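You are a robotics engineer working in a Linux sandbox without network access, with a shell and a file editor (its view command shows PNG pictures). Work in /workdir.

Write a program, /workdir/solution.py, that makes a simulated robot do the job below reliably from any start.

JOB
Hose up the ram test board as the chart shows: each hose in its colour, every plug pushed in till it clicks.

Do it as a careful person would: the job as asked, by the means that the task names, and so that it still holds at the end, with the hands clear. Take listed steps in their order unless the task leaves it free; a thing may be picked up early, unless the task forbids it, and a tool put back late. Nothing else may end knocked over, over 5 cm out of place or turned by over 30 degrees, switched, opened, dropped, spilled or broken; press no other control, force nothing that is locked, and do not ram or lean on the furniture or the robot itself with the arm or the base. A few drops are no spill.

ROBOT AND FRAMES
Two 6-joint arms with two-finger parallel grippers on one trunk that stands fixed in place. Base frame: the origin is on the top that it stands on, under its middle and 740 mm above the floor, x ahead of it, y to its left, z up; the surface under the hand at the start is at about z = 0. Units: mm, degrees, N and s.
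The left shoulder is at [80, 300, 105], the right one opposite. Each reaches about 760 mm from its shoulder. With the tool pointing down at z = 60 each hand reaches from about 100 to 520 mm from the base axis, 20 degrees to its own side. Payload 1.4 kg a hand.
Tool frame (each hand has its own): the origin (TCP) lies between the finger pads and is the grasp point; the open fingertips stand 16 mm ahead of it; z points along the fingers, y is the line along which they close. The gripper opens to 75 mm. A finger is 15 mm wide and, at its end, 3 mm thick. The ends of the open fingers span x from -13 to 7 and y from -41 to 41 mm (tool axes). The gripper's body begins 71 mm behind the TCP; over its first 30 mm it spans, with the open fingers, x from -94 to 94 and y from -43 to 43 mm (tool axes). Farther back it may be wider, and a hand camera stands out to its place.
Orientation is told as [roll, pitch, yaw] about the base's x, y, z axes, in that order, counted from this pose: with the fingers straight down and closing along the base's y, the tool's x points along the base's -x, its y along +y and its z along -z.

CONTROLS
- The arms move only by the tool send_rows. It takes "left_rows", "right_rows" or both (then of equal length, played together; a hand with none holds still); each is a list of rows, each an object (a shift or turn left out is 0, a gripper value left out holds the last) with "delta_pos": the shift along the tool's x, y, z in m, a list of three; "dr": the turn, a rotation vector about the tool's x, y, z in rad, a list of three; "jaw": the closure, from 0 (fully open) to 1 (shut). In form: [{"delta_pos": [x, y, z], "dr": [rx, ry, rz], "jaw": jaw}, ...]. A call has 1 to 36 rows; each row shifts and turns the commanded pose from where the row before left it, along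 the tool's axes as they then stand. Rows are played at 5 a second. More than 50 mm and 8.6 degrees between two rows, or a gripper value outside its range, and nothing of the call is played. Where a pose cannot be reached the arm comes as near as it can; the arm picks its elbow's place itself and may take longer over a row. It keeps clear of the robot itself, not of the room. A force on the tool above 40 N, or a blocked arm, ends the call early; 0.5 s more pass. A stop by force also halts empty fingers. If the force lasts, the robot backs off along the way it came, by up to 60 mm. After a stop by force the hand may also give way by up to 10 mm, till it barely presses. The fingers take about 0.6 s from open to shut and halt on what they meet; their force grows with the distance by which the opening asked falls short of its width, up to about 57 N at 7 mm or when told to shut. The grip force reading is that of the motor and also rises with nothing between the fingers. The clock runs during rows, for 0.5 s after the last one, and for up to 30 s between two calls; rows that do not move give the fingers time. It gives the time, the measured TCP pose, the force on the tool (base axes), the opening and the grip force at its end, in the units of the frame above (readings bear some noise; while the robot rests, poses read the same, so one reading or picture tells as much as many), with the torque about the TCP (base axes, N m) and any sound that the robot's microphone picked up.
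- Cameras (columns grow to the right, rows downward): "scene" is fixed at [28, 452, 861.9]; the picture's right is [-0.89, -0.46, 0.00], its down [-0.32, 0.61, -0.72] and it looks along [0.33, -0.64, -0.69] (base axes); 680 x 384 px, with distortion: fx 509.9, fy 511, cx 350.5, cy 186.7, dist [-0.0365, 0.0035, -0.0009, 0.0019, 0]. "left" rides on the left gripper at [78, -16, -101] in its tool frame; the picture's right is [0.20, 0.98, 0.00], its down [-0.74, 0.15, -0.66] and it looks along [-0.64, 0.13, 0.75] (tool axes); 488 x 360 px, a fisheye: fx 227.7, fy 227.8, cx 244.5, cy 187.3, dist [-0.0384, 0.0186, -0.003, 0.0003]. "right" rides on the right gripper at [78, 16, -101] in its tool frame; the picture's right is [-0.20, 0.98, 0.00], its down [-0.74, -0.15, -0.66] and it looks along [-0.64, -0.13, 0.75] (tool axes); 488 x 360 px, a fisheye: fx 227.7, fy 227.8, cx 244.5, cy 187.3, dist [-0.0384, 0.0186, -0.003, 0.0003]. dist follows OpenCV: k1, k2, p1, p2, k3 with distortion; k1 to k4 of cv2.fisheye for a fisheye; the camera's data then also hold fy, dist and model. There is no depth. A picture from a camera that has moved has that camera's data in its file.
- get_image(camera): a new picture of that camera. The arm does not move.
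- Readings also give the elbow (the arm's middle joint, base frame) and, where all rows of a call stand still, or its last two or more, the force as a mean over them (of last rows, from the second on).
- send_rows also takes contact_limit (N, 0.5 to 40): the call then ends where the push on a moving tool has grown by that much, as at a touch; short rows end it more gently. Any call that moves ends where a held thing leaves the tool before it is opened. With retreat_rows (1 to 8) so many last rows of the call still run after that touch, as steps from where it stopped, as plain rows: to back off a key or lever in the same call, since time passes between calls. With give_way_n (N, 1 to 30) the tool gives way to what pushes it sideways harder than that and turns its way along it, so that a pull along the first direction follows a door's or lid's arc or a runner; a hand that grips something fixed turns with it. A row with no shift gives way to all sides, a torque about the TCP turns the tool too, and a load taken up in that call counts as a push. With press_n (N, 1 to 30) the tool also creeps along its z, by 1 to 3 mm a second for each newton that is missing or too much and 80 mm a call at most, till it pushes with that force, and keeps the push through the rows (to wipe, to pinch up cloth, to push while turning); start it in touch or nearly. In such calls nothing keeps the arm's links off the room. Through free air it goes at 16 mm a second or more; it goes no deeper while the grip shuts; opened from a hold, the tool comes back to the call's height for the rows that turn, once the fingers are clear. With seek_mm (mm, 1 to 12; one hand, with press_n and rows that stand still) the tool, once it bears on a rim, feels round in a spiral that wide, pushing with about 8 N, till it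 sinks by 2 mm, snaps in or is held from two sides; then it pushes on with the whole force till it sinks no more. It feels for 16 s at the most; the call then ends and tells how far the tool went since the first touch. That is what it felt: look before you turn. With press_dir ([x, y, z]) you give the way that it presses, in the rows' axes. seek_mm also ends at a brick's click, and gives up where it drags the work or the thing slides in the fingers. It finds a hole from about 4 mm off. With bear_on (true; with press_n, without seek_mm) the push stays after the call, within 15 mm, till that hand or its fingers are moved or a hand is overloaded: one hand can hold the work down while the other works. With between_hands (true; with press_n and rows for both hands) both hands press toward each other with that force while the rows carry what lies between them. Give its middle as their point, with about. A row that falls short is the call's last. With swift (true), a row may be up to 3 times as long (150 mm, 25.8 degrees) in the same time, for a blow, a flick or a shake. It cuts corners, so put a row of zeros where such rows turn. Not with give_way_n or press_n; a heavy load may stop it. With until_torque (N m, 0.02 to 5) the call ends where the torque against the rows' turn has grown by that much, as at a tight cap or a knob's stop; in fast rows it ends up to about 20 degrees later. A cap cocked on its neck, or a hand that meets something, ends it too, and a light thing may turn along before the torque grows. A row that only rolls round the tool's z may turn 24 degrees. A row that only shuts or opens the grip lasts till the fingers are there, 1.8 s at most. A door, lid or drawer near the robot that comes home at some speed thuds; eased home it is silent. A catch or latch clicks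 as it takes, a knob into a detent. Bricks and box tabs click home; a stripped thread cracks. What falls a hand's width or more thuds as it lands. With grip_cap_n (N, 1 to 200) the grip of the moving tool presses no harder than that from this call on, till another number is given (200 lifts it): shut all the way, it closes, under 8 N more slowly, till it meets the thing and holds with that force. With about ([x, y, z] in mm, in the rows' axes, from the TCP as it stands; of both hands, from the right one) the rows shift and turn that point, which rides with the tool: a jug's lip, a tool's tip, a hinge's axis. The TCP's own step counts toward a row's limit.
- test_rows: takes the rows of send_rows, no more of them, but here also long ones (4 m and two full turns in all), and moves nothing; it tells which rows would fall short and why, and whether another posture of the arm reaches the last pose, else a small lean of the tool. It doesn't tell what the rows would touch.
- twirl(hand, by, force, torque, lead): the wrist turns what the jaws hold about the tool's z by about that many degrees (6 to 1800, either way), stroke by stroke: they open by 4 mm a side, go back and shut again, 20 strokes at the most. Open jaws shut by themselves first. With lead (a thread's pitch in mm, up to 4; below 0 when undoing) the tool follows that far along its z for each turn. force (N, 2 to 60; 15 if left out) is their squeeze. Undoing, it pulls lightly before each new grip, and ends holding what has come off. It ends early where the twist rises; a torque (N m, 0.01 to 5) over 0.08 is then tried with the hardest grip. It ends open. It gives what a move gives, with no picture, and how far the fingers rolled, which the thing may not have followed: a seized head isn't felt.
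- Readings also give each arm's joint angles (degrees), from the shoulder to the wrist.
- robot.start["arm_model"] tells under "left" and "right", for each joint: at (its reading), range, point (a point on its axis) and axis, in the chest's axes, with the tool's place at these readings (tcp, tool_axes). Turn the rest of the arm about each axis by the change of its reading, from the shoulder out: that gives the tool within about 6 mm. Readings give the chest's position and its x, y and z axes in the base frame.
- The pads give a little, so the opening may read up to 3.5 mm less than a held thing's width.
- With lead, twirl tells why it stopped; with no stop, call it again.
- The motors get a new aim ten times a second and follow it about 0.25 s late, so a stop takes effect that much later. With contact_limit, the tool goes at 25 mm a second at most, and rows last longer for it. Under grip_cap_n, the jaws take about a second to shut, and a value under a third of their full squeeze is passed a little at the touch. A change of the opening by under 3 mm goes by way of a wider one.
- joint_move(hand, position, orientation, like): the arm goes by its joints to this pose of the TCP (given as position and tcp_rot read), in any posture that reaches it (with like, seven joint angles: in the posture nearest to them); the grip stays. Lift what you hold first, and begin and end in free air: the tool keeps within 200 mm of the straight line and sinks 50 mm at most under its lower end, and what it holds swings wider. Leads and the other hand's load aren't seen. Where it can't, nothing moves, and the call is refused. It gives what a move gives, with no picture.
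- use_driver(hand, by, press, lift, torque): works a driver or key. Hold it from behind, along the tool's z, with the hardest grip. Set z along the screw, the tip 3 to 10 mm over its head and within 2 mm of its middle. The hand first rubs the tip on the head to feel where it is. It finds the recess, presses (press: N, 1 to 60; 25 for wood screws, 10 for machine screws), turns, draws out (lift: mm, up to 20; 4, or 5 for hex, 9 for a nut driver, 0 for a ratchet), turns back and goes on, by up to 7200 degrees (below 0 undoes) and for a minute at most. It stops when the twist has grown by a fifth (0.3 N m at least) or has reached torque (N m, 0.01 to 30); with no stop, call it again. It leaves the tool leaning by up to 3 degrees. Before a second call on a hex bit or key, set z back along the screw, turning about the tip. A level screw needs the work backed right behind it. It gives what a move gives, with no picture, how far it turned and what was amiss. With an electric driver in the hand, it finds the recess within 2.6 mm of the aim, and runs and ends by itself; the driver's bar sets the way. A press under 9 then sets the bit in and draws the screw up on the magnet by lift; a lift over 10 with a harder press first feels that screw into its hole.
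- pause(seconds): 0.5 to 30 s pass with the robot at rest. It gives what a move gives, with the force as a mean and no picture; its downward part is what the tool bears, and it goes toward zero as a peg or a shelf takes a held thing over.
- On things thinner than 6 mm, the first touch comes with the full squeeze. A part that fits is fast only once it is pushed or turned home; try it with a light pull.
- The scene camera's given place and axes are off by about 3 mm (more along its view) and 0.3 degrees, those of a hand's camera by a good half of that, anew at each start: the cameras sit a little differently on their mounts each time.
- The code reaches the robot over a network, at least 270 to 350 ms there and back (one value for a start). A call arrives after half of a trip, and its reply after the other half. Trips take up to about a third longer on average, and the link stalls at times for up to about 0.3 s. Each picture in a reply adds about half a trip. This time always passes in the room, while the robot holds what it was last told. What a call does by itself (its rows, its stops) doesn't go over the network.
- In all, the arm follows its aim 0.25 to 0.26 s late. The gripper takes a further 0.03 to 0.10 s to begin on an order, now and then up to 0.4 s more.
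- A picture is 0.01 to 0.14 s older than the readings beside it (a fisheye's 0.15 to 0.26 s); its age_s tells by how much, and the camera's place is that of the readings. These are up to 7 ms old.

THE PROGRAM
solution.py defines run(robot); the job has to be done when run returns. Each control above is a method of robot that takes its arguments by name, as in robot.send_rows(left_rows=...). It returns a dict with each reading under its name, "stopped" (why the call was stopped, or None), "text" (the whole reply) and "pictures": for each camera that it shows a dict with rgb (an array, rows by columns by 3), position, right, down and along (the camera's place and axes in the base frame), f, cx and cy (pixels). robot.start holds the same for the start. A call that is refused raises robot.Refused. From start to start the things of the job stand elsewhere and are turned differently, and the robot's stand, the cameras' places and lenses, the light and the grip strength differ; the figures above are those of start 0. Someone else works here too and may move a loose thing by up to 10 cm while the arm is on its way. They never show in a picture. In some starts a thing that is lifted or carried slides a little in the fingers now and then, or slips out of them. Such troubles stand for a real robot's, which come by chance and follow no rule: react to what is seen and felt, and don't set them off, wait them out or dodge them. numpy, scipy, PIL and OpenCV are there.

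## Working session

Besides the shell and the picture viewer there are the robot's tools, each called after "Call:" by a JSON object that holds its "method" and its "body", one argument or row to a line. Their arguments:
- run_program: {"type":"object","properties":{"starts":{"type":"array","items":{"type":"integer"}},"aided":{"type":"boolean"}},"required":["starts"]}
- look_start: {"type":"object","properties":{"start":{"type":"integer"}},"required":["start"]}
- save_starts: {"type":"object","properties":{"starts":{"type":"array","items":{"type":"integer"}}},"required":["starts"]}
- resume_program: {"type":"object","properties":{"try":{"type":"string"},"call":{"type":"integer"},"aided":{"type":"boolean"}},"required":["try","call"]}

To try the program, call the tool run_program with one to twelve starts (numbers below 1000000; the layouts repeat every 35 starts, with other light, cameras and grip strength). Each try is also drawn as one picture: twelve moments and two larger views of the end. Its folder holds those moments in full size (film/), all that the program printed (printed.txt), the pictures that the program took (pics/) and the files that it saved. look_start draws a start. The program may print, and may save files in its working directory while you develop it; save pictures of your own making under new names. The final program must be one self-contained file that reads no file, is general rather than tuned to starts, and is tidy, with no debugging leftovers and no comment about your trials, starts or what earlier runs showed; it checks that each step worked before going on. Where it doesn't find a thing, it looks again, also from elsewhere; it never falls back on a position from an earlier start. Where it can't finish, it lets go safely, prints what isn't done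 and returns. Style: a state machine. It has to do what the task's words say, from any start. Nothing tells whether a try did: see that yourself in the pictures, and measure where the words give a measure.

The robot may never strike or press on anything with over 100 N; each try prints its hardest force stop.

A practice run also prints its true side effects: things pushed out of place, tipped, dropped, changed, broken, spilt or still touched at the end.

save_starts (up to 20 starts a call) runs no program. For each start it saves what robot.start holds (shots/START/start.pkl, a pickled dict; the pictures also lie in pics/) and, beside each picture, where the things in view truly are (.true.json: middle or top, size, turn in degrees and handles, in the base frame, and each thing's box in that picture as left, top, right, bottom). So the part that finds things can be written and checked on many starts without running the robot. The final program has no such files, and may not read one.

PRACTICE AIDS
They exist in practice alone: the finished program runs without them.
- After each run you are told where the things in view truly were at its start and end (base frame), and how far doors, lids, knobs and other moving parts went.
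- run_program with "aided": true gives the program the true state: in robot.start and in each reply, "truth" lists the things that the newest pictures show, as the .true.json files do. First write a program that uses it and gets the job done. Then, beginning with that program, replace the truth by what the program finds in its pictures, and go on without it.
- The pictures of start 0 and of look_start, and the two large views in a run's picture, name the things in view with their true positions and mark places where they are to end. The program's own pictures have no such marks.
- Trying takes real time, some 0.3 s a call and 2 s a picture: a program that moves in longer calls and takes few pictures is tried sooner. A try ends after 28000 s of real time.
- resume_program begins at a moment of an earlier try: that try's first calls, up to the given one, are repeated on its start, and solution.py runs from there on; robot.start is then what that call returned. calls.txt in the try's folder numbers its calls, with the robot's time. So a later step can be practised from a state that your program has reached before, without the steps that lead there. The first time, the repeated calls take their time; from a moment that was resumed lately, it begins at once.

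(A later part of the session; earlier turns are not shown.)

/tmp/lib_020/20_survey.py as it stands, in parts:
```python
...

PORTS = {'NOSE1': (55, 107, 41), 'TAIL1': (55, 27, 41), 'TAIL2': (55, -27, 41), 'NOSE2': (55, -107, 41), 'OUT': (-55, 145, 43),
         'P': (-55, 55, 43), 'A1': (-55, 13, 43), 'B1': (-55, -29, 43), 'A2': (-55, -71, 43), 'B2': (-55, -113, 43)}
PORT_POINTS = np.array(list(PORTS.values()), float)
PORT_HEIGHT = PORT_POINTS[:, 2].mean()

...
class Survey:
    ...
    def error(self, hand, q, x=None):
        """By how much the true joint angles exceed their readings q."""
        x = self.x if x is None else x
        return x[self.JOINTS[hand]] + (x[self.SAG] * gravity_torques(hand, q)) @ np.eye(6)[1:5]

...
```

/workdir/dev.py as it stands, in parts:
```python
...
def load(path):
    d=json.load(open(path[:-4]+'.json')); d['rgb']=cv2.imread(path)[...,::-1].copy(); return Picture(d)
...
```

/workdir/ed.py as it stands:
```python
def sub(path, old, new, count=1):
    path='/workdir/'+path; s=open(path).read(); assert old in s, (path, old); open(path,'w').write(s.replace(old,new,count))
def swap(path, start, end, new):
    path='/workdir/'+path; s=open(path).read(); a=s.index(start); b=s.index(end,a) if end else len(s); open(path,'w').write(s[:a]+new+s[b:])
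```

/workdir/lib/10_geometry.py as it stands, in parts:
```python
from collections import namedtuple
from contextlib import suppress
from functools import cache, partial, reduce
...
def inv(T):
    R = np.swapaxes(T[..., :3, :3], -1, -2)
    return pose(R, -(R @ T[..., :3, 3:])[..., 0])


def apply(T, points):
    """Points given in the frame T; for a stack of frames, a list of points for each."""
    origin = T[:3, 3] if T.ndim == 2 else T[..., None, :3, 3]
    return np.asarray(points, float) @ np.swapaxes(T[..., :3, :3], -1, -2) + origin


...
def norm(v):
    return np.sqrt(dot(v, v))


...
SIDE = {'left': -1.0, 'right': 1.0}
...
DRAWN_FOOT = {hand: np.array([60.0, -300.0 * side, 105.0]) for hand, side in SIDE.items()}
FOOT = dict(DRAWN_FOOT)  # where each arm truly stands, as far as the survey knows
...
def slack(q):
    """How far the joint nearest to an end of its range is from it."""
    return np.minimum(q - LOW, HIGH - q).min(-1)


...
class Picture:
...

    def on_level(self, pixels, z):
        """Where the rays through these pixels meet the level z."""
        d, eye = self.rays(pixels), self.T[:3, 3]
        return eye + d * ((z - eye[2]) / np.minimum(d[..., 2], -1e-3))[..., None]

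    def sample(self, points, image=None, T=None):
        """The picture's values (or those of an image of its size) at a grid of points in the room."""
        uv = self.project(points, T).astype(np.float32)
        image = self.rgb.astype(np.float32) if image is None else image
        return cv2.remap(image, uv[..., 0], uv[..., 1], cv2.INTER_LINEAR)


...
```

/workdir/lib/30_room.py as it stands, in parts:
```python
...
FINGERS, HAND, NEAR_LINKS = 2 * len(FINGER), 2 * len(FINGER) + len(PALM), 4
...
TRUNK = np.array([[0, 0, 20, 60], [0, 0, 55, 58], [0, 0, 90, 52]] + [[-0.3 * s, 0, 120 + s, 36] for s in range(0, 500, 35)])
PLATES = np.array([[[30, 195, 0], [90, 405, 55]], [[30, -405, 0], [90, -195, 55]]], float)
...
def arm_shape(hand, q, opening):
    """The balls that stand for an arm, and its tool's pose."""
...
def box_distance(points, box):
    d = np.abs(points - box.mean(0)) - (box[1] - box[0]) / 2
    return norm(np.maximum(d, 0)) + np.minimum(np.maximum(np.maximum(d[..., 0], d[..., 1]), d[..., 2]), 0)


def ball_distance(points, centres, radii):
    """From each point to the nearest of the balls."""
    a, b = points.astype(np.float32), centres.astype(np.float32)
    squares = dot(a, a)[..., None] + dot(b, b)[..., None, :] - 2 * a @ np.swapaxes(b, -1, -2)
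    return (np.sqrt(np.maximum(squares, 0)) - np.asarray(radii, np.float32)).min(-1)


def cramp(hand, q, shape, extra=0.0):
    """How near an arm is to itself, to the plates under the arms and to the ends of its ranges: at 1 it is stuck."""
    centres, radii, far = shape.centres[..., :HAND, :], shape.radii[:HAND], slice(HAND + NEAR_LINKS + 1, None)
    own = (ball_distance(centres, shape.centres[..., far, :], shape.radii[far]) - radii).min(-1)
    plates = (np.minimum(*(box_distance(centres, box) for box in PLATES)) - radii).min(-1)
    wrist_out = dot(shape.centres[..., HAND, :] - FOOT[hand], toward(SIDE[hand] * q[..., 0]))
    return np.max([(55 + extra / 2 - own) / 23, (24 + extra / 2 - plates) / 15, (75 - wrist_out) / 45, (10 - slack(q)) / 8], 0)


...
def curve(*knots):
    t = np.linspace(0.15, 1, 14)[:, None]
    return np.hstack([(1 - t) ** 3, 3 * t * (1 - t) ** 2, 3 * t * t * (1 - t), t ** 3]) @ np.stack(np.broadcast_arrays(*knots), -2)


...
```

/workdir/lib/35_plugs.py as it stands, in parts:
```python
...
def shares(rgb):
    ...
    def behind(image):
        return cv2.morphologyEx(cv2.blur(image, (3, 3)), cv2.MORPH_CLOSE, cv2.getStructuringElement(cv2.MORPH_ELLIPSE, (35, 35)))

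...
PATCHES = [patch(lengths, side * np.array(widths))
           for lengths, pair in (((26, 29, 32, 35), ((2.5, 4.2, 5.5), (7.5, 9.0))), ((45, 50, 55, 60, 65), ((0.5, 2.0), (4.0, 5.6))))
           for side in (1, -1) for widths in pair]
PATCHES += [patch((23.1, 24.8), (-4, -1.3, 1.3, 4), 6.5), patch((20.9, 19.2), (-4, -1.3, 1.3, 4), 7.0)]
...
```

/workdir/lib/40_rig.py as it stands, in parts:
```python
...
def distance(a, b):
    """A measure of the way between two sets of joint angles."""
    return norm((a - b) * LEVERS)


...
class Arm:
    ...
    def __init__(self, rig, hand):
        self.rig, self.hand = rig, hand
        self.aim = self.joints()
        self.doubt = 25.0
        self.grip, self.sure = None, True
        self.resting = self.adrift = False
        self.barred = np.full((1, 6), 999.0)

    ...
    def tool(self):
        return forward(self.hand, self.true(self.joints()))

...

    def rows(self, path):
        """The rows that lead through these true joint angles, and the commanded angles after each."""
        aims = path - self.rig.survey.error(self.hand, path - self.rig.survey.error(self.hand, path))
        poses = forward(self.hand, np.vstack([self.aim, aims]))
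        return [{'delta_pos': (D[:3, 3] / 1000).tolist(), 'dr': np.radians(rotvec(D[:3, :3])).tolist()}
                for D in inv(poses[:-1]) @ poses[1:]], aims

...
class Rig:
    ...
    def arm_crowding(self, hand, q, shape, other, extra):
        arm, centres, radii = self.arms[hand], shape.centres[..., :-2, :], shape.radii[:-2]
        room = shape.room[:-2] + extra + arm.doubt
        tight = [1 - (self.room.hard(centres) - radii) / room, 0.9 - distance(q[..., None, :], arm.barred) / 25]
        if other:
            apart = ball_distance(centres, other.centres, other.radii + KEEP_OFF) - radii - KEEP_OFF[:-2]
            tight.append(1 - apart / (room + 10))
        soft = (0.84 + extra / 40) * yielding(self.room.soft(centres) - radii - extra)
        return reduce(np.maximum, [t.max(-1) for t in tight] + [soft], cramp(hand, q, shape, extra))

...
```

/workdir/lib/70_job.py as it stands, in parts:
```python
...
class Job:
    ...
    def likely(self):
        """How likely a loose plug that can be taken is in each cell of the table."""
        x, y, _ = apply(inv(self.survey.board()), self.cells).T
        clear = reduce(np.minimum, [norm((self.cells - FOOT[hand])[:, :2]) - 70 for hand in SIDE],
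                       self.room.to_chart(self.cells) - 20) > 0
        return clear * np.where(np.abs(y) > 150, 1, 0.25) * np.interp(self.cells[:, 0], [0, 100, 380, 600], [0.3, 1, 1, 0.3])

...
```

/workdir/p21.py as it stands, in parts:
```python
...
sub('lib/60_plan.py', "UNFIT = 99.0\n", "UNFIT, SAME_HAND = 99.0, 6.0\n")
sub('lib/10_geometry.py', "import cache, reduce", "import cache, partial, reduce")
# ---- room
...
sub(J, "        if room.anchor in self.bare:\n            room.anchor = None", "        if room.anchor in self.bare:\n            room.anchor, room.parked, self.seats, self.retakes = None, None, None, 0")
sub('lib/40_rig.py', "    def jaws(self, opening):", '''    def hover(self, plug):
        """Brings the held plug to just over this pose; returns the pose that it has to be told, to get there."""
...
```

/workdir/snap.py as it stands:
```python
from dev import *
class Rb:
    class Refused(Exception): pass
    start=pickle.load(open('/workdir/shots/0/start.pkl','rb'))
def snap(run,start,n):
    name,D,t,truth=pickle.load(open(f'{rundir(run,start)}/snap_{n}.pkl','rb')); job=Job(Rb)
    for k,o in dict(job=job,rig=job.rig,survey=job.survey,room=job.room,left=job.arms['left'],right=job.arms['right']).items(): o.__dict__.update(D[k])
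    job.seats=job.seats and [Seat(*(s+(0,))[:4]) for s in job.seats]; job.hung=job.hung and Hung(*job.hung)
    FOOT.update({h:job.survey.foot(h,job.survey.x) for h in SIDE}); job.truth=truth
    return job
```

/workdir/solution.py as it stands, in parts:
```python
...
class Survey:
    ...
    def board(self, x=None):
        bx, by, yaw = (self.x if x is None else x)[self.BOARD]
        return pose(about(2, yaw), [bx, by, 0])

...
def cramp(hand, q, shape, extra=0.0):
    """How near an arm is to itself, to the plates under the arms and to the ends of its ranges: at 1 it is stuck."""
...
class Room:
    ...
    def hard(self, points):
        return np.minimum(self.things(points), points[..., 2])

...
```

```bash
cd /workdir; grep -h -A1 "out of reach, app" runs/01[4-9]*/log.txt runs/02*/log.txt | grep -v '^--' | cut -c1-210 | sed "s/hand out of reach, approached as far as the arm can//" | paste - - | sed 's/path.*//' | cut -c1-300 | grep -v "tcp \[1[12][0-9]. 1[89][0-9]" | head -40
```

```text
[231 877]    call send_rows  {'right ': 'row 5 (row 5: the arm would meet the other arm; short by 8.0 mm and 2.0 degrees)'}	[231 877]    CUT right [  5.  15. 109.  34.  42. -59.] tcp [ 434. -168.   71.] slack 40; crowd 0.90 
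[234 888]    call send_rows  {'right ': 'row 4 (row 4: the arm would meet the other arm; short by 5.0 mm and 0.0 degrees)'}	[234 888]    CUT right [  4.  16. 100.  46.  41. -68.] tcp [ 439. -173.  101.] slack 39; crowd 0.90 
[269 1056]    call send_rows  {'right ': "row 26 (row 26: the arm would meet the robot's body; short by 5.0 mm and 3.0 degrees)"}	[269 1056]    CUT right [ 48. -41. 160.  12.  98.  22.] tcp [ 218. -125.   50.] slack 15; crowd 0.90 
[275 999]    call send_rows  {'right ': "row 17 (row 17: the arm can't take that pose from this posture; short by 21.0 mm and 4.0 degrees)"}	[275 999]    CUT right [ 78. -59. 104.  38.  81. -13.] tcp [  85. -133.  443.] slack 29; crowd 0.90 
[89 316]    call send_rows  {'right ': "row 5 (row 5: the arm would meet the robot's body; short by 14.0 mm and 3.0 degrees)"}	[89 316]    CUT hard 7@0 right [ 85. -31. 153.  18. 132.  38.] tcp [167. -73.  63.] slack 22; crowd 0.90 
[98 347]    call send_rows  {'right ': "row 5 (row 5: the arm would meet the robot's body; short by 11.0 mm and 2.0 degrees)"}	[98 347]    CUT hard 5@0 right [ 85. -30. 153.  18. 132.  38.] tcp [167. -72.  61.] slack 22; crowd 0.90 
[100 350]    call send_rows  {'right ': "row 2 (row 2: the arm would meet the robot's body; short by 5.0 mm and 0.0 degrees)"}	[100 350]    CUT hard 1@0 right [ 86. -31. 153.  21. 133.  41.] tcp [162. -78.  58.] slack 22; crowd 0.90 
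[356 1365]    call send_rows  {'left ': "row 17 (row 17: the arm can't take that pose from this posture; short by 4.0 mm and 1.0 degrees)"}	[356 1365]    CUT left [ 29. -52.  93.  63.  98.  34.] tcp [188. 227. 398.] slack 25; crowd 0.90 
[79 282]    call send_rows  {'right ': "row 4 (row 4: the arm would meet the robot's body; short by 10.0 mm and 3.0 degrees)"}	[79 282]    CUT hard 10@0 right [ 78. -40. 162.  10. 139.  34.] tcp [ 214. -119.   64.] slack 13; crowd 0.90 
[80 284]    call send_rows  {'right ': "row 3 (row 3: the arm would meet the robot's body; short by 8.0 mm and 0.0 degrees)"}	[80 284]    CUT hard 10@0 right [ 77. -40. 162.  11. 139.  34.] tcp [ 214. -120.   64.] slack 13; crowd 0.90 
[90 316]    call send_rows  {'right ': "row 3 (row 3: the arm would meet the robot's body; short by 13.0 mm and 3.0 degrees)"}	[90 316]    CUT hard 7@0 right [ 74. -44. 165.   7. 133.  27.] tcp [ 217. -120.   61.] slack 10; crowd 0.90 
[91 317]    call send_rows  {'right ': "row 2 (row 2: the arm would meet the robot's body; short by 7.0 mm and 0.0 degrees)"}	[91 317]    CUT hard 7@0 right [ 74. -44. 165.   7. 133.  27.] tcp [ 217. -120.   61.] slack 10; crowd 0.90 
[102 357]    call send_rows  {'right ': "row 6 (row 6: the arm would meet the robot's body; short by 9.0 mm and 2.0 degrees)"}	[102 357]    CUT hard 4@15 right [ 80. -35. 161.  12. 145.  43.] tcp [ 213. -119.   58.] slack 14; crowd 0.90 
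[113 394]    call send_rows  {'right ': "row 6 (row 6: the arm would meet the robot's body; short by 10.0 mm and 2.0 degrees)"}	[113 394]    CUT hard 5@15 right [ 81. -37. 163.  10. 145.  42.] tcp [ 212. -120.   59.] slack 12; crowd 0.90 
[114 395]    call send_rows  {'right ': "row 2 (row 2: the arm would meet the robot's body; short by 4.0 mm and 0.0 degrees)"}	[114 395]    CUT hard 5@15 right [ 81. -37. 163.  11. 145.  42.] tcp [ 212. -120.   59.] slack 12; crowd 0.90 
[149 532]    call send_rows  {'right ': "row 4 (row 4: the arm would meet the robot's body; short by 4.0 mm and 1.0 degrees)"}	[149 532]    CUT hard 1@0 right [ 73. -32. 154.  20. 134.  41.] tcp [ 217. -118.   57.] slack 21; crowd 0.90 
[157 560]    call send_rows  {'right ': "row 4 (row 4: the arm would meet the robot's body; short by 6.0 mm and 1.0 degrees)"}	[157 560]    CUT hard 2@0 right [ 73. -32. 155.  20. 134.  42.] tcp [ 217. -119.   58.] slack 20; crowd 0.90 
[165 588]    call send_rows  {'right ': "row 5 (row 5: the arm would meet the robot's body; short by 6.0 mm and 1.0 degrees)"}	[165 588]    CUT hard -2@0 arm 10@46 right [ 68. -29. 150.  25. 126.  41.] tcp [ 218. -119.   55.] slack 25; crowd 1.97 
[243 928]    call send_rows  {'right ': 'row 12 (row 12: joint 4 at its end (1 is at the shoulder); short by 19.0 mm and 2.0 degrees)'}	[243 928]    CUT right [ 36. -63. 116.  70. 151.  68.] tcp [ 202. -347.  305.] slack 18; crowd 0.90 
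[309 1192]    call send_rows  {'right ': "row 1 (row 1: the arm can't take that pose from this posture; short by 0.0 mm and 3.0 degrees)"}	[309 1192]    CUT hard 1@15 right [ 43.  48.  60.  36.  66. -25.] tcp [435. 128.  57.] slack 40; crowd 0.90 
[253 942]    call send_rows  {'right ': 'row 15 (row 15: the arm would meet the other arm; short by 7.0 mm and 2.0 degrees)'}	[253 942]    CUT right [ 23. -33. 139.  39. 103.  23.] tcp [ 293. -228.   95.] slack 36; crowd 0.90 
[59 212]    call send_rows  {'left ': "row 7 (row 7: the arm can't take that pose from this posture; short by 24.0 mm and 4.0 degrees)"}	[59 212]    CUT left [108. -44.  77.  66.  96. -65.] tcp [ 55. 145. 480.] slack 22; crowd 0.90 
[187 688]    call send_rows  {'right ': 'row 3 (row 3: the arm would meet the other arm; short by 3.0 mm and 0.0 degrees)'}	[187 688]    CUT right [ 26.  24.  89.  62.  35. -82.] tcp [372. -29. 101.] slack 26; crowd 0.90 
[199 731]    call send_rows  {'right ': 'row 22 (row 22: the arm would meet the other arm; short by 1.0 mm and 3.0 degrees)'}	[199 731]    CUT hard -25@43 soft 11@32 right [ 30.  15. 121.  19.  43. -41.] tcp [328. -33.  23.] slack 41; crowd 3.54 
[228 834]    call send_rows  {'right ': 'row 9 (row 9: the arm would meet the other arm; short by 6.0 mm and 0.0 degrees)'}	[228 834]    CUT hard -4@43 right [ 31.   8. 127.  -4.  54. -26.] tcp [384. -20.  62.] slack 48; crowd 1.37 
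[154 618]    call send_rows  {'left ': "row 9 (row 9: the arm would meet the robot's body; short by 7.0 mm and 0.0 degrees)"}	[154 618]    CUT hard 12@0 left [ 82. -42. 156.  32. 136.  47.] tcp [171. 129.  67.] slack 19; crowd 0.90 
[159 628]    call send_rows  {'left ': "row 8 (row 8: the arm would meet the robot's body; short by 6.0 mm and 0.0 degrees)"}	[159 628]    CUT hard 11@0 left [ 83. -41. 155.  32. 137.  48.] tcp [171. 129.  66.] slack 20; crowd 0.90 
[168 658]    call send_rows  {'left ': "row 2 (row 2: the arm would meet the robot's body; short by 7.0 mm and 2.0 degrees)"}	[168 658]    CUT hard 7@15 left [ 77. -37. 151.  35. 129.  45.] tcp [173. 128.  64.] slack 24; crowd 0.90 
[175 674]    call send_rows  {'left ': "row 8 (row 8: the arm would meet the robot's body; short by 7.0 mm and 0.0 degrees)"}	[175 674]    CUT hard 11@15 left [ 88. -43. 159.  28. 144.  47.] tcp [171. 130.  66.] slack 16; crowd 0.90 
[182 689]    call send_rows  {'left ': "row 8 (row 8: the arm would meet the robot's body; short by 7.0 mm and 0.0 degrees)"}	[182 689]    CUT hard 9@0 left [ 82. -41. 155.  32. 136.  47.] tcp [171. 129.  65.] slack 20; crowd 0.90 
[248 946]    call send_rows  {'right ': 'row 13 (row 13: joint 3 at its end (1 is at the shoulder); short by 9.0 mm and 1.0 degrees)'}	[248 946]    CUT hard 14@43 right [ 30. -42. 175. -33. 111.  -6.] tcp [ 321. -213.   99.] slack -0; crowd 1.27 hose 0.42 cramp 1.27 
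[403 1577]    call send_rows  {'right ': "row 17 (row 17: the arm would meet the robot's body; short by 15.0 mm and 4.0 degrees)"}	[403 1577]    CUT right [113.  -3.  40.  58.  90. -29.] tcp [-39.  22. 540.] slack 20; crowd 0.90 hose 0.00 cramp -1.27 
[160 621]    call send_rows  {'left ': 'row 10 (row 10: the arm would meet the other arm; short by 6.0 mm and 1.0 degrees)', 'heard': 'pop'}	[160 621]    CUT left [ 84.  19.  65.  39.  94. -21.] tcp [ 147. -218.  274.] slack 45; crowd 0.90 hose 0.46 cramp -2.96 
[254 1065]    call send_rows  {'left ': 'row 15 (row 15: the arm would meet the other arm; short by 6.0 mm and 1.0 degrees)', 'the left forearm leant on someth	[254 1065]    CUT left [ 88.  19.  82.  46. 138.  45.] tcp [ 172. -144.  179.] slack 40; crowd 0.90 hose 0.54 cramp -2.44 
[383 1602]    call send_rows  {'left ': 'row 33 (row 33: the arm would meet the other arm; short by 6.0 mm and 1.0 degrees)'}	[383 1602]    CUT soft 8@0 left [ 92.  25.  65.  67. 146.  63.] tcp [ 176. -135.  210.] slack 21; crowd 0.90 hose 0.63 cramp -1.33 
[466 1937]    call send_rows  {'right ': "row 4 (row 4: the arm would meet the robot's body; short by 3.0 mm and 0.0 degrees)"}	[466 1937]    CUT hard 5@43 right [ 88. -13. 146.  -3. 131.  28.] tcp [174.  21.  75.] slack 29; crowd 0.90 hose 0.59 cramp -2.43 
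[469 1941]    call send_rows  {'right ': "row 6 (row 6: the arm would meet the robot's body; short by 14.0 mm and 2.0 degrees)"}	[469 1941]    CUT hard 4@43 right [ 89. -15. 147.  -8. 133.  26.] tcp [175.  23.  85.] slack 28; crowd 0.90 hose 0.58 cramp -2.22 
[90 315]    call send_rows  {'left ': 'row 5 (row 5: the arm would meet the other arm; short by 26.0 mm and 4.0 degrees)'}	[90 315]    CUT left [ 85.  26.  69.  63. 147.  82.] tcp [ 239. -141.  194.] slack 25; crowd 0.90 hose 0.00 cramp -1.76 
[82 314]    call send_rows  {'right ': "row 1 (row 1: the arm can't take that pose from this posture; short by 0.0 mm and 4.0 degrees)"}	[82 314]    CUT right [ 37.  11. 128.  33.  16.  93.] tcp [181.  14. 141.] slack 14; crowd 0.90 hose 0.00 cramp -0.48 
```

```bash
cd /workdir; cat > q65.py <<'EOF'
from snap import *
job=snap(22,269,154); rig=job.rig
for q in ([29,-3,138,65,75,37],[26,-6,140,63,72,33],[32,0,135,67,78,42],[31,2,134,67,76,40],[27,-8,141,63,74,35],[33,-3,136,66,79,43]):
    q=np.array(q,float); s=arm_shape('left',q,27.)
    c,r=s.centres,s.radii
    D=norm(c[:HAND+4,None]-c[HAND+5:])-r[:HAND+4,None]-r[HAND+5:]
    i,j=np.unravel_index(D[:HAND].argmin(),D[:HAND].shape); k,l=np.unravel_index(D[HAND:,3:].argmin(),D[HAND:,3:].shape)
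    P=box_distance(c[:HAND+4],PLATES[0])-r[:HAND+4]; T=ball_distance(c[:-2],TRUNK[:,:3],TRUNK[:,3])-r[:-2]
    print(q,'own',D[i,j].round(),i,j,'wrist',D[HAND:,3:][k,l].round(),k,l+3,'plate',P.min().round(),P.argmin(),c[P.argmin()],'trunk',T.min().round(),T.argmin(),'tool z',s.tool[:3,2].round(2),'x',s.tool[:3,0].round(2),c[HAND])
print(FOOT, job.survey.x[job.survey.JOINTS['left']])
EOF
python3 q65.py; grep -n "" runs/022_start269/calls.txt | sed -n 148,153p | cut -c1-200; ls runs/022_start269/pics | sed -n 1,400p | grep -E "^15[01]" 
```

```text
[ 29.  -3. 138.  65.  75.  37.] own 53.0 8 8 wrist 100.0 0 6 plate 14.0 0 [106.2  202.99  26.67] trunk 137.0 43 tool z [-0.41 -0.07 -0.91] x [-0.89 -0.17  0.42] [224.67 208.02 170.86]
[ 26.  -6. 140.  63.  72.  33.] own 52.0 8 8 wrist 96.0 0 6 plate 17.0 0 [108.51 200.93  25.7 ] trunk 144.0 15 tool z [-0.39 -0.16 -0.91] x [-0.9  -0.14  0.41] [222.36 220.59 172.33]
[ 32.   0. 135.  67.  78.  42.] own 59.0 8 8 wrist 108.0 0 6 plate 18.0 0 [109.57 200.96  28.98] trunk 125.0 43 tool z [-0.42  0.02 -0.91] x [-0.89 -0.22  0.41] [229.12 193.11 172.14]
[ 31.   2. 134.  67.  76.  40.] own 64.0 8 8 wrist 111.0 0 6 plate 20.0 0 [111.86 196.45  29.26] trunk 130.0 43 tool z [-0.45 -0.01 -0.89] x [-0.87 -0.2   0.44] [235.9  193.27 168.73]
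[ 27.  -8. 141.  63.  74.  35.] own 47.0 8 8 wrist 92.0 0 6 plate 14.0 0 [105.82 205.29  24.55] trunk 142.0 43 tool z [-0.36 -0.13 -0.92] x [-0.91 -0.15  0.38] [215.79 220.24 174.66]
[ 33.  -3. 136.  66.  79.  43.] own 59.0 8 8 wrist 106.0 0 6 plate 19.0 0 [110.65 200.82  28.65] trunk 123.0 43 tool z [-0.37  0.01 -0.93] x [-0.91 -0.21  0.36] [222.34 193.18 178.03]
{'left': array([ 52.77, 303.31, 107.57]), 'right': array([  66.98, -296.36,  107.33])} [ 0.01  0.11 -0.8  -1.69 -0.54  1.86]
148:148 561.9 s get_image
149:149 566.7 s send_rows
150:150 567.0 s get_image
151:151 570.0 s send_rows
152:152 572.9 s joint_move
153:153 575.9 s send_rows
```

```bash
cd /workdir; cat > q66.py <<'EOF'
from dev import *
import glob
FOOT.update(DRAWN_FOOT)
rows=[]
for f in sorted(glob.glob('runs/01[4-9]*/dq.pkl')+glob.glob('runs/02*/dq.pkl')):
    try: D=pickle.load(open(f,'rb'))
    except Exception: continue
    for hand in SIDE:
        Q=np.array([d[2] for d in D if d[0]==hand])
        if not len(Q): continue
        s=arm_shape(hand,Q,27.); c,r=s.centres[:,:HAND],s.radii[:HAND]
        P=np.minimum(*(box_distance(c,b) for b in PLATES))-r
        for k in np.flatnonzero(P.min(1)<34):
            rows.append((P[k].min(),f[5:-7],hand,P[k].argmin(),c[k,P[k].argmin()].round()))
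seen=set()
for r in sorted(rows,key=lambda r:r[0]):
    if (r[1],r[2],r[3]//5) in seen: continue
    seen.add((r[1],r[2],r[3]//5)); print(round(r[0],1),*r[1:])
job=None
from snap import *
job=snap(22,269,154)
for q in ([29,-3,138,65,75,37],[26,-6,140,63,72,33],[32,0,135,67,78,42],[31,2,134,67,76,40],[27,-8,141,63,74,35],[33,-3,136,66,79,43]):
    q=np.array(q,float); q=q-job.survey.error('left',q); FOOT.update(DRAWN_FOOT); s=arm_shape('left',q,27.); P=box_distance(s.centres[:HAND],PLATES[0])-s.radii[:HAND]; print(P.min().round(1),P.argmin(),s.centres[P.argmin()].round())
EOF
python3 q66.py | head -50
```

```text
6.6 016_start64 left 43 [ 51. 171.  59.]
9.3 019_start53 left 43 [  94. -180.   77.]
10.6 016_start43 right 43 [  85. -166.   35.]
12.9 022_start246 left 43 [ 105. -186.   80.]
15.5 020_start168 left 32 [ 101. -177.   82.]
16.7 018_start74 right 43 [  19. -168.   73.]
17.3 022_start246 right 5 [ 114. -414.   50.]
17.7 019_start112 right 30 [  80. -172.   84.]
18.9 020_start147 right 43 [  30. -159.   63.]
18.9 016_start44 left 24 [ 106. -167.   46.]
20.6 021_start209 left 0 [113. 212.   4.]
21.7 019_start69 left 0 [114. 212.   3.]
21.7 020_start104 left 0 [114. 213.   4.]
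21.9 019_start61 left 43 [  90. -155.   45.]
22.5 021_start244 left 0 [114. 212.   3.]
22.5 020_start169 left 0 [115. 213.  12.]
22.8 018_start99 left 0 [115. 212.  12.]
23.0 020_start168 left 43 [  45. -155.   62.]
23.6 020_start122 left 8 [ 90. 158.  43.]
23.7 019_start134 left 0 [116. 213.  15.]
24.0 019_start69 left 17 [  57. -167.   41.]
24.0 014_start3 left 43 [132. 218.  35.]
24.0 014_start45 left 43 [132. 218.  35.]
24.0 019_start39 left 43 [ 122. -195.   83.]
24.1 014_start44 left 43 [132. 218.  45.]
24.2 018_start78 left 43 [  93. -153.   50.]
24.5 022_start269 left 0 [116. 211.  55.]
26.0 016_start44 left 15 [  76. -188.   82.]
26.1 018_start74 left 43 [ 127. -197.   78.]
26.2 022_start273 left 26 [ 116. -182.   82.]
26.3 022_start273 left 32 [ 101. -179.   96.]
26.9 020_start126 left 43 [ 81. 171.  93.]
27.3 019_start98 right 30 [  75. -163.   88.]
27.7 022_start246 right 0 [ 115. -421.   59.]
27.7 020_start104 left 33 [104. 150.  58.]
28.2 019_start112 right 20 [  68. -166.   77.]
28.2 018_start98 left 5 [101. 170.  79.]
28.4 019_start67 left 43 [ 131. -186.   74.]
28.6 021_start182 right 15 [  -0. -396.   60.]
28.9 019_start69 left 33 [105. 149.  56.]
28.9 020_start122 left 43 [ 101. -154.   74.]
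29.3 022_start273 left 43 [  46. -148.   59.]
29.4 019_start112 right 15 [  -1. -394.   59.]
30.0 021_start217 right 15 [  -2. -397.   58.]
31.0 022_start270 left 43 [ 104. -153.   76.]
31.7 019_start69 right 30 [  70. -161.   92.]
32.4 020_start168 left 26 [ 120. -190.   90.]
32.5 021_start205 right 5 [ 113. -439.   51.]
32.7 020_start126 left 0 [125. 202.  34.]
32.9 021_start205 right 2 [ 103. -440.   18.]
```

```bash
cd /workdir; python3 q66.py | tail -6; for s in 257 273 256 246; do echo == $s; grep -E "PORT|felt|push|STATE (let|ret|unp)|SETBACK|take (left|right)" runs/022_start$s/log.txt | cut -c1-135 | awk '/take/{t=$0;next} {print}' | awk '/PORT/{if(buf!="" && n>3)printf "%s",buf; if($4!=p){buf="";n=0}else{if(n>3)buf="";n=4}; p=$4} {buf=buf $0 "\n"; n++} END{if(n>3)printf "%s",buf}' | head -48; done
```

```text
14.7 0 [107. 206.  27.]
16.7 0 [109. 204.  26.]
18.4 0 [110. 205.  30.]
20.6 0 [113. 200.  31.]
14.1 0 [106. 209.  25.]
19.5 0 [112. 205.  29.]
== 257
[87 303]   PORT A2 right hd 20 slant 61 hover [0.5 0.2 6.3] lean [0.1 0.3] op 13.3  truth [-4.5  0.3  3.7] z 74.0 tilt 3 | right [ 59. 
[88 311]    felt 9 [ 0.4 -0.3 -4.1] lean [-0. -0.] op 13.3 
[90 316]    push 14 [ 1.8  0.1 -3. ] lean [-0.8  0. ] op 13.3  truth [-3.8 -1.1  4. ] z 65.0 tilt 1
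[92 324]    push 18 [ 3.  -0.9 -3.9] lean [-0.9  0.4] op 13.3  truth [-4.1 -0.6  4.9] z 65.0 tilt 1
[97 336]   PORT A2 right hd 20 slant 61 hover [ 4.2 -0.6  5.6] lean [-4.7  0.5] op 13.3  truth [-4.9 -0.6  3.5] z 73.0 tilt 3 | right [
[98 345]    felt 9 [ 4.7  0.8 -4.6] lean [-4.4 -0. ] op 13.3 
[100 350]    push 14 [ 5.6  0.7 -9.2] lean [-4.3 -0.2] op 13.3  truth [-4.2 -1.4  3.3] z 58.0 tilt 4
[101 358]    push 18 [  5.8   0.4 -11.7] lean [-4.2  0.1] op 13.3 snap
[195 722]   PORT NOSE2 right hd 95 slant 61 hover [ 1.5 -0.7  5. ] lean [-0.1  0. ] op 12.9  truth [ 1.6  0.7 -0. ] z 67.0 tilt 19 | ri
[196 730]    felt 9 [ 3.2 -1.7 -1.5] lean [-0.8  0.8] op 12.9 
[198 735]    push 14 [ 5.7 -1.4 -2.2] lean [-0.9  0.4] op 12.9  truth [0.8 1.  0.2] z 60.0 tilt 18
[200 744]    push 18 [ 3.7 -1.8 -3.3] lean [-0.1  0.8] op 12.9  truth [2.5 1.3 0.3] z 59.0 tilt 18
[205 756]   PORT NOSE2 right hd 95 slant 61 hover [ 5.  -0.4  6.8] lean [-5.1 -0. ] op 12.9  truth [2.1 1.2 0.3] z 69.0 tilt 13 | right
[206 764]    felt 9 [ 4.8 -1.9 -0.9] lean [-4.8  0.5] op 12.9 
[208 769]    push 14 [ 4.2 -2.3 -2.6] lean [-5.3 -0.1] op 12.9  truth [1.9 2.2 0.7] z 60.0 tilt 13
[210 778]    push 18 [ 3.6 -2.1 -4.7] lean [-4.6  0.8] op 12.9  truth [2.2 1.7 0.8] z 58.0 tilt 14
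[213 785]    push 14 [ 3.7 -1.3 -4.6] lean [ 3.6 -0.2] op 12.9  truth [ 1.1  1.1 -0.4] z 57.0 tilt 20
[216 793]    push 14 [ 2.4 -0.9 -4.1] lean [11.6 -0.6] op 12.9  truth [-0.6  0.8  0.6] z 58.0 tilt 21
[221 805]   PORT NOSE2 right hd 95 slant 61 hover [-8.2  3.  14.8] lean [ 4.2 -0.1] op 12.9  truth [1.2 1.8 0.3] z 77.0 tilt 12 | right
[222 813]    felt 9 [-11.8   3.8   2.2] lean [ 5.3 -0.6] op 12.9 
[224 818]    push 14 [-14.5   7.7   2.4] lean [ 3.6 -0.2] op 12.9  truth [2.1 1.7 0.6] z 65.0 tilt 11
[226 827]    push 18 [-17.7   8.3   4.4] lean [4.2 0. ] op 12.9  truth [ 2.1  2.1 -0.4] z 66.0 tilt 12
[231 839]   PORT NOSE2 right hd 95 slant 61 hover [ 1.1 -1.4  8.7] lean [0.1 0.5] op 12.9  truth [2.1 2.2 0.3] z 71.0 tilt 8 | right [ 
[233 855]    felt 14 [ 1.6 -1.2 -1.8] lean [0.1 0.4] op 12.9 
[234 860]    push 14 [ 2.  -1.3 -6.3] lean [ 0.  -0.1] op 12.9 snap
[296 1107]   PORT P right hd 0 slant 61 hover [1.4 2.4 7.5] lean [ 0.3 -0. ] op 13.2  truth [ 4.3  0.6 -0.5] z 71.0 tilt 1 | soft -2@29
[297 1116]    felt 9 [2.3 3.7 0.5] lean [-0.3 -0.7] op 13.2 
[299 1121]    push 14 [4.2 4.9 1.1] lean [-0.9  0.2] op 13.2  truth [ 3.9  1.2 -0.1] z 65.0 tilt 2
[301 1129]    push 18 [4.  5.7 1.1] lean [-1.1 -0.2] op 13.2  truth [ 3.2  0.6 -0.1] z 65.0 tilt 2
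[306 1141]   PORT P right hd -0 slant 61 hover [3.  0.1 7.7] lean [-4.7  0.3] op 13.2  truth [ 4.5 -0.1 -0.6] z 71.0 tilt 5 | soft 1@25
[307 1150]    felt 9 [4.7 0.9 0. ] lean [-4.8 -0.1] op 13.2 
[309 1155]    push 14 [5.5 1.3 0.3] lean [-5.1 -0.3] op 13.2  truth [ 4.2 -0.1  0.8] z 65.0 tilt 6
[311 1163]    push 18 [4.7 2.4 1.3] lean [-5.5 -0.5] op 13.2  truth [ 5.1 -1.1 -0.2] z 65.0 tilt 6
[316 1175]   PORT P right hd -0 slant 61 hover [-5.  -1.1  5.1] lean [4.4 0.3] op 13.2  truth [ 4.2  0.  -1. ] z 68.0 tilt 4 | soft -6@
[317 1184]    felt 9 [-4.4 -0.3 -1.4] lean [ 4.2 -0. ] op 13.2 
[318 1188]    push 14 [-4.3 -0.6 -6.9] lean [3.9 0. ] op 13.2 snap
== 273
[160 582]   PORT A2 left hd -66 slant 61 hover [ 0.4 -0.7  5.4] lean [0.6 0. ] op 14.1  truth [ 0.1 -2.3 -0.3] z 69.0 tilt 1 | left [ 8
[161 590]    felt 9 [ 0.3  1.  -3.1] lean [ 0.3 -0.2] op 14.2 
[162 595]    push 14 [ 0.4  1.3 -8.5] lean [-0.3  0.6] op 14.3 snap
[200 749] STATE let_go ('blue', 'TAIL1', 'A1') ['left', 'right'] 
[229 870]   PORT TAIL1 right hd -25 slant 55 hover [1.  0.  6.4] lean [-0.   0.2] op 13.1  truth [-10.9  -1.3   3.6] z 72.0 tilt 9 | so
[230 879]    felt 9 [ 0.9  0.2 -1.6] lean [-0.  -0.2] op 13.1 
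[232 884]    push 14 [ 2.1  1.4 -1.1] lean [-0.2 -0.2] op 13.1  truth [-10.5  -0.8   4.1] z 65.0 tilt 9
[234 892]    push 18 [ 2.8  2.  -1.2] lean [-1.1 -0.6] op 13.1  truth [-10.   -0.8   4.2] z 65.0 tilt 9
[237 898]   PORT TAIL1 right hd -25 slant 55 hover [4.4 1.2 7.1] lean [-4.8 -0.1] op 13.1  truth [-9.8 -1.1  3. ] z 72.0 tilt 5 | hard 
[238 906]    felt 9 [ 4.8  0.7 -0.9] lean [-5.3 -0. ] op 13.1 
[240 911]    push 14 [ 5.1  1.4 -0.2] lean [-5.9  0.2] op 13.1  truth [-10.1  -1.4   3.3] z 65.0 tilt 4
[242 920]    push 18 [ 6.4  0.2 -0.2] lean [-6.6  0.1] op 13.1  truth [-10.8  -1.    3.3] z 65.0 tilt 3
[246 928]   PORT TAIL1 right hd -25 slant 55 hover [-3.9  0.   7.6] lean [ 4. -0.] op 13.1  truth [-10.1  -0.2   4.4] z 74.0 tilt 14 | 
[247 937]    felt 9 [-5.3  0.1 -2.6] lean [4.3 0.2] op 13.1 
[249 942]    push 14 [-5.5  1.5 -1.9] lean [ 3.6 -0.2] op 13.1  truth [-9.7 -1.1  4. ] z 64.0 tilt 14
[251 950]    push 18 [-3.9  1.3 -2. ] lean [ 3.1 -0.5] op 13.1  truth [-11.2  -0.8   4. ] z 64.0 tilt 13
[255 959]   PORT TAIL1 right hd -25 slant 55 hover [0.5 0.5 7.5] lean [-0.  -0.2] op 13.1  truth [-9.9 -0.3  4.5] z 74.0 tilt 10 | soft
[257 975]    felt 14 [ 1.  -0.6 -1.7] lean [-0.2  0. ] op 13.1 
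[259 980]    push 14 [ 1.2  0.7 -1.5] lean [-0.4 -0.1] op 13.1  truth [-9.6 -0.1  3.5] z 64.0 tilt 10
[261 989]    push 18 [ 2.2  1.3 -1.5] lean [-1.2 -0.5] op 13.2  truth [-10.2  -0.4   3.5] z 64.0 tilt 9
[265 997]   PORT TAIL1 right hd -25 slant 55 hover [ 7.3 -0.2  6.9] lean [-6.8 -0. ] op 13.2  truth [-10.3  -1.1   2.2] z 71.0 tilt 4 |
[267 1014]    felt 12 [11.6  0.5 -1. ] lean [-8.  -0.5] op 13.1 
[268 1019]    push 14 [12.3  0.2 -9. ] lean [-6.7  0.2] op 13.1 snap
[278 1054]   PORT A1 left hd -70 slant 61 hover [0.4 0.7 6. ] lean [0.4 0. ] op 13.4  truth [-0.8 -1.1 -1. ] z 69.0 tilt 10 | left [ 78
[279 1062]    felt 9 [ 4.2  0.1 -0.9] lean [-0.8  0.3] op 13.4 
[281 1067]    push 14 [ 4.3  1.5 -5.4] lean [-0.7  0.5] op 13.3  truth [-0.1 -2.5  0.4] z 59.0 tilt 9
[282 1076]    push 18 [ 3.7  1.  -7.7] lean [-0.2 -0. ] op 13.3 snap
[317 1212] STATE let_go ('orange', 'NOSE1', 'B1') ['left', 'right'] 
[358 1378]   PORT B1 left hd -36 slant 61 hover [ 4.9 -6.4 20.1] lean [-4.1  3.9] op 15.1  truth [-1.3 -0.8  2. ] z 86.0 tilt 7 | hard 
[359 1386]    felt 9 [ 2.3 -6.1 12.5] lean [-4.   3.7] op 15.1 
[361 1391]    push 14 [ 4.5 -7.4  6. ] lean [-3.9  2.8] op 15.1  truth [-2.1 -1.3  3. ] z 73.0 tilt 6
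[363 1400]    push 18 [ 3.4 -7.2  2.8] lean [-3.5  2.4] op 15.1  truth [-1.2 -1.3  3.2] z 70.0 tilt 6
[368 1412]   PORT B1 left hd -35 slant 61 hover [ 7.8 -1.7 11.7] lean [-7.   1.5] op 15.1  truth [-1.1 -0.6  1.4] z 77.0 tilt 9 | hard 
[369 1421]    felt 9 [ 6.9 -3.3  6.4] lean [-7.2  1.8] op 15.1 
[371 1425]    push 14 [ 8.9 -7.   4.8] lean [-7.3  2. ] op 15.0  truth [-2.5 -1.9  1.4] z 70.0 tilt 9
[373 1434]    push 18 [ 8.9 -8.   3.2] lean [-7.4  1.8] op 15.0  truth [-1.8 -1.7  2. ] z 69.0 tilt 9
[378 1446]   PORT B1 left hd -35 slant 61 hover [-3.1 -0.8  6.9] lean [3.3 0.7] op 15.1  truth [-0.9 -0.   1.2] z 72.0 tilt 2 | hard 9@
[379 1455]    felt 9 [-3.3 -1.4  1.6] lean [3.  0.4] op 15.1 
[381 1460]    push 14 [-0.3 -2.6  4.3] lean [2.  0.8] op 15.1  truth [-2.4 -1.2  1.8] z 70.0 tilt 1
[383 1468]    push 18 [ 0.2 -3.   3.9] lean [1.9 0.5] op 15.1  truth [-1.5 -1.1  1.1] z 69.0 tilt 1
[388 1480]   PORT B1 left hd -35 slant 61 hover [ 2.  -1.2  7.5] lean [-0.6  0.4] op 15.1  truth [-0.5 -0.2  1.5] z 73.0 tilt 2 | hard 
[390 1497]    felt 14 [ 1.9 -1.7  2. ] lean [-1.   0.6] op 15.1 
[392 1502]    push 14 [ 5.8 -3.1  5.2] lean [-1.9  0.2] op 15.1  truth [-2.3 -2.2  0.8] z 70.0 tilt 3
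[393 1510]    push 18 [ 0.3 -1.5 -9.2] lean [ 0.  -0.2] op 15.0 snap
== 256
[84 305]   PORT A2 right hd 20 slant 61 hover [ 1.5 -0.1  7.8] lean [0.3 0.2] op 13.2  truth [ 1.1 -0.1  0.2] z 72.0 tilt 16 | right [ 
[85 314]    felt 9 [ 3.9 -0.4 -1.9] lean [-0.  -0.3] op 13.2 
[87 319]    push 14 [ 4.  -0.4 -5.2] lean [ 0.1 -0.1] op 13.2  truth [0.9 0.6 1.2] z 60.0 tilt 13
[88 327]    push 18 [ 2.8 -0.9 -8.4] lean [ 0.4 -0.1] op 13.2 snap
[142 532]   PORT A1 right hd -5 slant 60 hover [1.1 1.6 7.4] lean [0.3 0.4] op 15.0  truth [-4.1  1.6  2.6] z 74.0 tilt 10 | right [ 66
[143 540]    felt 9 [-0.2  0.6 -1.1] lean [0.4 0.4] op 15.0 
[145 545]    push 14 [ 1.2  2.5 -1.1] lean [-0.3 -0.2] op 15.0  truth [-4.   1.9  1.1] z 64.0 tilt 10
[147 554]    push 18 [ 1.5  2.8 -1.5] lean [-0.6 -0.1] op 15.0  truth [-4.2  1.6  2.5] z 65.0 tilt 9
[152 566]   PORT A1 right hd -5 slant 60 hover [ 5.4 -1.6  8. ] lean [-4.8  0.8] op 15.0  truth [-3.1  1.   1.1] z 73.0 tilt 6 | right 
[153 574]    felt 9 [ 6.5  0.  -1.7] lean [-4.7  0. ] op 15.0 
[154 579]    push 14 [ 6.4 -0.1 -8.9] lean [-3.9 -0. ] op 15.0 snap
[200 754]   PORT NOSE2 right hd 85 slant 64 hover [ 1.6 -0.2  4.3] lean [ 0.3 -0.3] op 13.3  truth [-1.4 -0.8 -1.3] z 65.0 tilt 18 | ri
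[201 762]    felt 9 [ 2.8 -2.8  2.1] lean [-0.5  1. ] op 13.3 
[203 767]    push 14 [ 4.7 -2.8  3. ] lean [-1.8 -0.1] op 13.3  truth [-2.5 -1.2 -1. ] z 64.0 tilt 16
[205 776]    push 18 [ 4.6 -3.5  3.5] lean [-1.3  0.8] op 13.3  truth [-1.5 -0.7 -1.5] z 64.0 tilt 17
[209 785]   PORT NOSE2 right hd 85 slant 64 hover [5.1 0.  7.9] lean [-4.6 -0.3] op 13.3  truth [-1.1 -0.8 -1.9] z 68.0 tilt 13 | right
[210 793]    felt 9 [6.8 0.2 0.9] lean [-5.3 -0.1] op 13.3 
[212 798]    push 14 [ 8.1  1.3 -1.1] lean [-6.1 -0.7] op 13.3  truth [-1.6 -0.9 -1.7] z 59.0 tilt 11
[213 807]    push 18 [ 5.1  1.  -5.4] lean [-5.4 -0.1] op 13.3 snap
[273 1040]   PORT OUT left hd -65 slant 64 hover [ 0.7 -0.8  6.3] lean [0.1 0.3] op 14.9  truth [-4.1 -0.6 -0.3] z 70.0 tilt 4 | left [
[274 1048]    felt 9 [ 2.6  1.1 -1.1] lean [-0.4 -0.5] op 14.9 
[275 1053]    push 14 [ 3.4  0.7 -8.7] lean [ 0.  -0.2] op 14.9 snap
[319 1211] STATE let_go ('orange', 'NOSE1', 'B1') ['left', 'right'] 
== 246
[290 1147]   PORT NOSE1 left hd -110 slant 61 hover [2.  0.4 5. ] lean [-0.3 -0.3] op 13.3  truth [ 2.5 -1.3  4. ] z 71.0 tilt 4 | left
[291 1156]    felt 9 [ 1.8 -0.4 -1.9] lean [-0.5 -0.2] op 13.3 
[293 1161]    push 14 [ 4.4 -0.3 -1.2] lean [-1.3 -0.6] op 13.3  truth [ 0.6 -0.5  4.2] z 65.0 tilt 5
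[295 1169]    push 18 [ 3.5 -0.4 -1.4] lean [-1.  -0.8] op 13.3  truth [ 1.7 -1.3  4.4] z 65.0 tilt 5
[299 1178]   PORT NOSE1 left hd -110 slant 61 hover [ 5.8 -0.8  6.9] lean [-5.3 -0.1] op 13.3  truth [ 3.1 -1.4  4.2] z 73.0 tilt 9 | l
[300 1186]    felt 9 [ 5.5 -0.2 -1.5] lean [-5.1 -0.1] op 13.3 
[302 1191]    push 14 [ 5.6 -1.3 -1.3] lean [-5.9 -0.3] op 13.3  truth [ 2.3 -0.3  5.4] z 66.0 tilt 10
[304 1200]    push 18 [ 6.2 -1.8 -1.8] lean [-5.8 -0.4] op 13.3  truth [ 2.  -0.6  5. ] z 65.0 tilt 10
[308 1209]   PORT NOSE1 left hd -110 slant 61 hover [-2.8  0.1  7. ] lean [ 3.9 -0.3] op 13.3  truth [ 2.7 -1.2  3. ] z 72.0 tilt 1 | l
[309 1218]    felt 9 [-4.3  0.3 -3.6] lean [4.2 0. ] op 13.3 
[310 1222]    push 14 [-4.1  0.5 -9.5] lean [ 3.8 -0.1] op 13.3 snap
```

```bash
cd /workdir; cat > /tmp/e.py <<'EOF'
from ed import *
sub('lib/40_rig.py', """        tight = [1 - (self.room.hard(centres) - radii) / room, 0.9 - distance(q[..., None, :], arm.barred) / 25]
""", """        tight = [1 - (self.room.hard(centres) - radii) / room]
""")
sub('lib/40_rig.py', """[t.max(-1) for t in tight] + [soft], cramp(hand, q, shape, extra))""", """[t.max(-1) for t in tight] + [soft, arm.shunning(q)], cramp(hand, q, shape, extra))""")
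sub('lib/40_rig.py', """    def rows(self, path):""", '''    def shunning(self, q):
        """How tight these joint angles count for being near those at which this arm has failed; failures add up."""
        return np.minimum(np.maximum(0.9 - distance(q[..., None, :], self.barred) / 25, 0).sum(-1), 0.9)

    def rows(self, path):''')
sub('lib/40_rig.py', "self.barred = np.full((1, 6), 999.0)", "self.barred = np.zeros((0, 6))")
sub('lib/10_geometry.py', "from collections import namedtuple\n", '''"""Hoses up the ram test board.

The hand cameras first find the board's ports, which also tell where the arms truly are. Then, hose by hose, one hand
picks up a plug, the other one takes the far plug as it hangs, and each feels its plug into its port and pushes till
the click is heard. A last look at the board checks the work. The state machine is the class Job, at the end.
"""
from collections import namedtuple
''')
EOF
PYTHONPATH=. python3 /tmp/e.py && ./mk.sh em && ./mk_all.sh 24 29; cat lib/*.py > solution.py; python3 -m pyflakes solution.py 2>&1 | head; wc solution.py; awk 'length>125' solution.py | wc -l; grep -n -i -E "start|trial|run " solution.py
```

```text
24:  pH12pH12pH12pH12pH12CF [300 1003] END left 0 real 96 cpu 94
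29:  pHHLGH12pH12pHLGH12pHLGH12pHLGH12CF [389 1318] END left 0 real 145 cpu 144
python3.13: No module named pyflakes
 1888 12866 99130 solution.py
10
793:    start = heading(leaning(plugs))
794:    across = (toward(start + 90)[..., None, :] @ plugs[..., :3, :3])[..., 0, :]
795:    return wrap(finals[0] + heading(across) - start - 90) + wrap(finals[1] - far_headings) - 2 * wrap(span - start)
969:        self.robot, self.state = robot, robot.start
972:        self.survey = Survey({hand: inv(forward(hand, arm.joints())) @ Picture(robot.start['pictures'][hand]).T
1004:            barred = [hand for hand in paths if any(key.startswith(f'{hand} hand out of reach') for key in reply)]
```

```bash
cd /workdir; cat > unused.py <<'EOF'
import ast,re,builtins
src=open('/workdir/solution.py').read(); t=ast.parse(src)
names=set()
for n in ast.walk(t):
    if isinstance(n,(ast.FunctionDef,ast.ClassDef)): names.add(n.name)
    elif isinstance(n,ast.Name) and isinstance(n.ctx,ast.Store): names.add(n.id)
    elif isinstance(n,ast.Attribute) and isinstance(n.ctx,ast.Store): names.add(n.attr)
    elif isinstance(n,ast.alias): names.add(n.asname or n.name)
    elif isinstance(n,ast.arg): names.add(n.arg)
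print('once',[n for n in names if len(re.findall(r'\b'+n+r'\b',src))<2])
print('undefined',{n.id for n in ast.walk(t) if isinstance(n,ast.Name) and n.id not in names and not hasattr(builtins,n.id)})
for f in ast.walk(t):
    if isinstance(f,ast.FunctionDef):
        st={n.id for n in ast.walk(f) if isinstance(n,ast.Name) and isinstance(n.ctx,ast.Store)}|{a.arg for a in f.args.args}; ld={n.id for n in ast.walk(f) if isinstance(n,ast.Name) and isinstance(n.ctx,ast.Load)}
        if st-ld-{'_'}: print(f.name,st-ld-{'_'})
EOF
python3 unused.py; awk 'length>125{print FILENAME": "FNR": "length}' lib/*.py; cp solution.py final_a.py
```

```text
once ['on_level']
undefined {'trouble'}
roadmap {'self'}
likely {'x'}
stands {'self'}
enters {'self'}
lib/20_survey.py: 4: 127
lib/30_room.py: 68: 127
lib/30_room.py: 83: 131
lib/35_plugs.py: 20: 129
lib/35_plugs.py: 40: 133
lib/40_rig.py: 146: 128
lib/40_rig.py: 280: 127
lib/70_job.py: 134: 134
lib/70_job.py: 197: 129
lib/70_job.py: 241: 127
```

```bash
cd /workdir; cat > /tmp/e.py <<'EOF'
from ed import *
swap('lib/10_geometry.py', "    def on_level(", "    def sample(", "")
swap('lib/20_survey.py', "PORTS = {", "PORT_POINTS =", """PORTS = {'NOSE1': (55, 107, 41), 'TAIL1': (55, 27, 41), 'TAIL2': (55, -27, 41), 'NOSE2': (55, -107, 41),
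         'OUT': (-55, 145, 43), 'P': (-55, 55, 43), 'A1': (-55, 13, 43), 'B1': (-55, -29, 43), 'A2': (-55, -71, 43),
         'B2': (-55, -113, 43)}
""")
sub('lib/30_room.py', """    return np.max([(55 + extra / 2 - own) / 23, (24 + extra / 2 - plates) / 15, (75 - wrist_out) / 45, (10 - slack(q)) / 8], 0)""",
"""    return np.max([(55 + extra / 2 - own) / 23, (24 + extra / 2 - plates) / 15, (75 - wrist_out) / 45,
                   (10 - slack(q)) / 8], 0)""")
sub('lib/30_room.py', """    return np.hstack([(1 - t) ** 3, 3 * t * (1 - t) ** 2, 3 * t * t * (1 - t), t ** 3]) @ np.stack(np.broadcast_arrays(*knots), -2)""",
"""    weights = np.hstack([(1 - t) ** 3, 3 * t * (1 - t) ** 2, 3 * t * t * (1 - t), t ** 3])
    return weights @ np.stack(np.broadcast_arrays(*knots), -2)""")
sub('lib/35_plugs.py', """        return cv2.morphologyEx(cv2.blur(image, (3, 3)), cv2.MORPH_CLOSE, cv2.getStructuringElement(cv2.MORPH_ELLIPSE, (35, 35)))""",
"""        disc = cv2.getStructuringElement(cv2.MORPH_ELLIPSE, (35, 35))
        return cv2.morphologyEx(cv2.blur(image, (3, 3)), cv2.MORPH_CLOSE, disc)""")
sub('lib/35_plugs.py', """           for lengths, pair in (((26, 29, 32, 35), ((2.5, 4.2, 5.5), (7.5, 9.0))), ((45, 50, 55, 60, 65), ((0.5, 2.0), (4.0, 5.6))))""",
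"""           for lengths, pair in (((26, 29, 32, 35), ((2.5, 4.2, 5.5), (7.5, 9.0))),
                                 ((45, 50, 55, 60, 65), ((0.5, 2.0), (4.0, 5.6))))""")
sub('lib/70_job.py', "        x, y, _ = apply(inv(self.survey.board()), self.cells).T\n", "        y = apply(inv(self.survey.board()), self.cells)[:, 1]\n")
EOF
PYTHONPATH=. python3 /tmp/e.py; awk 'length>125{print FILENAME": "FNR": "$0}' lib/*.py
```

```text
lib/40_rig.py: 146:                                                         orientation=self.reading('tcp_rot'), like=self.reading('joint angles')))
lib/40_rig.py: 280:         cost = cost + sum(np.maximum(q[:, 0, 0] - 100, 0) / 12 for q in joints.values())  # or an arm is hemmed in by the trunk
lib/70_job.py: 134:         return seat_steps(self.room, seat.port, grips)[:, 0], (seat_costs(self.rig, hand, seat.port, grips, 1.0) + seat.leading)[:, 0]
lib/70_job.py: 197:         steps = approaches(backed(plug, -behind[:, None]), headings, slants, *((9.5, 18.0) if plug[2, 2] < 0.35 else (7.0, 0.0)))
lib/70_job.py: 241:             for pair in ([p, picture] for p in pictures if unit(p.T[:3, 3] - centre) @ unit(picture.T[:3, 3] - centre) < 0.94):
```

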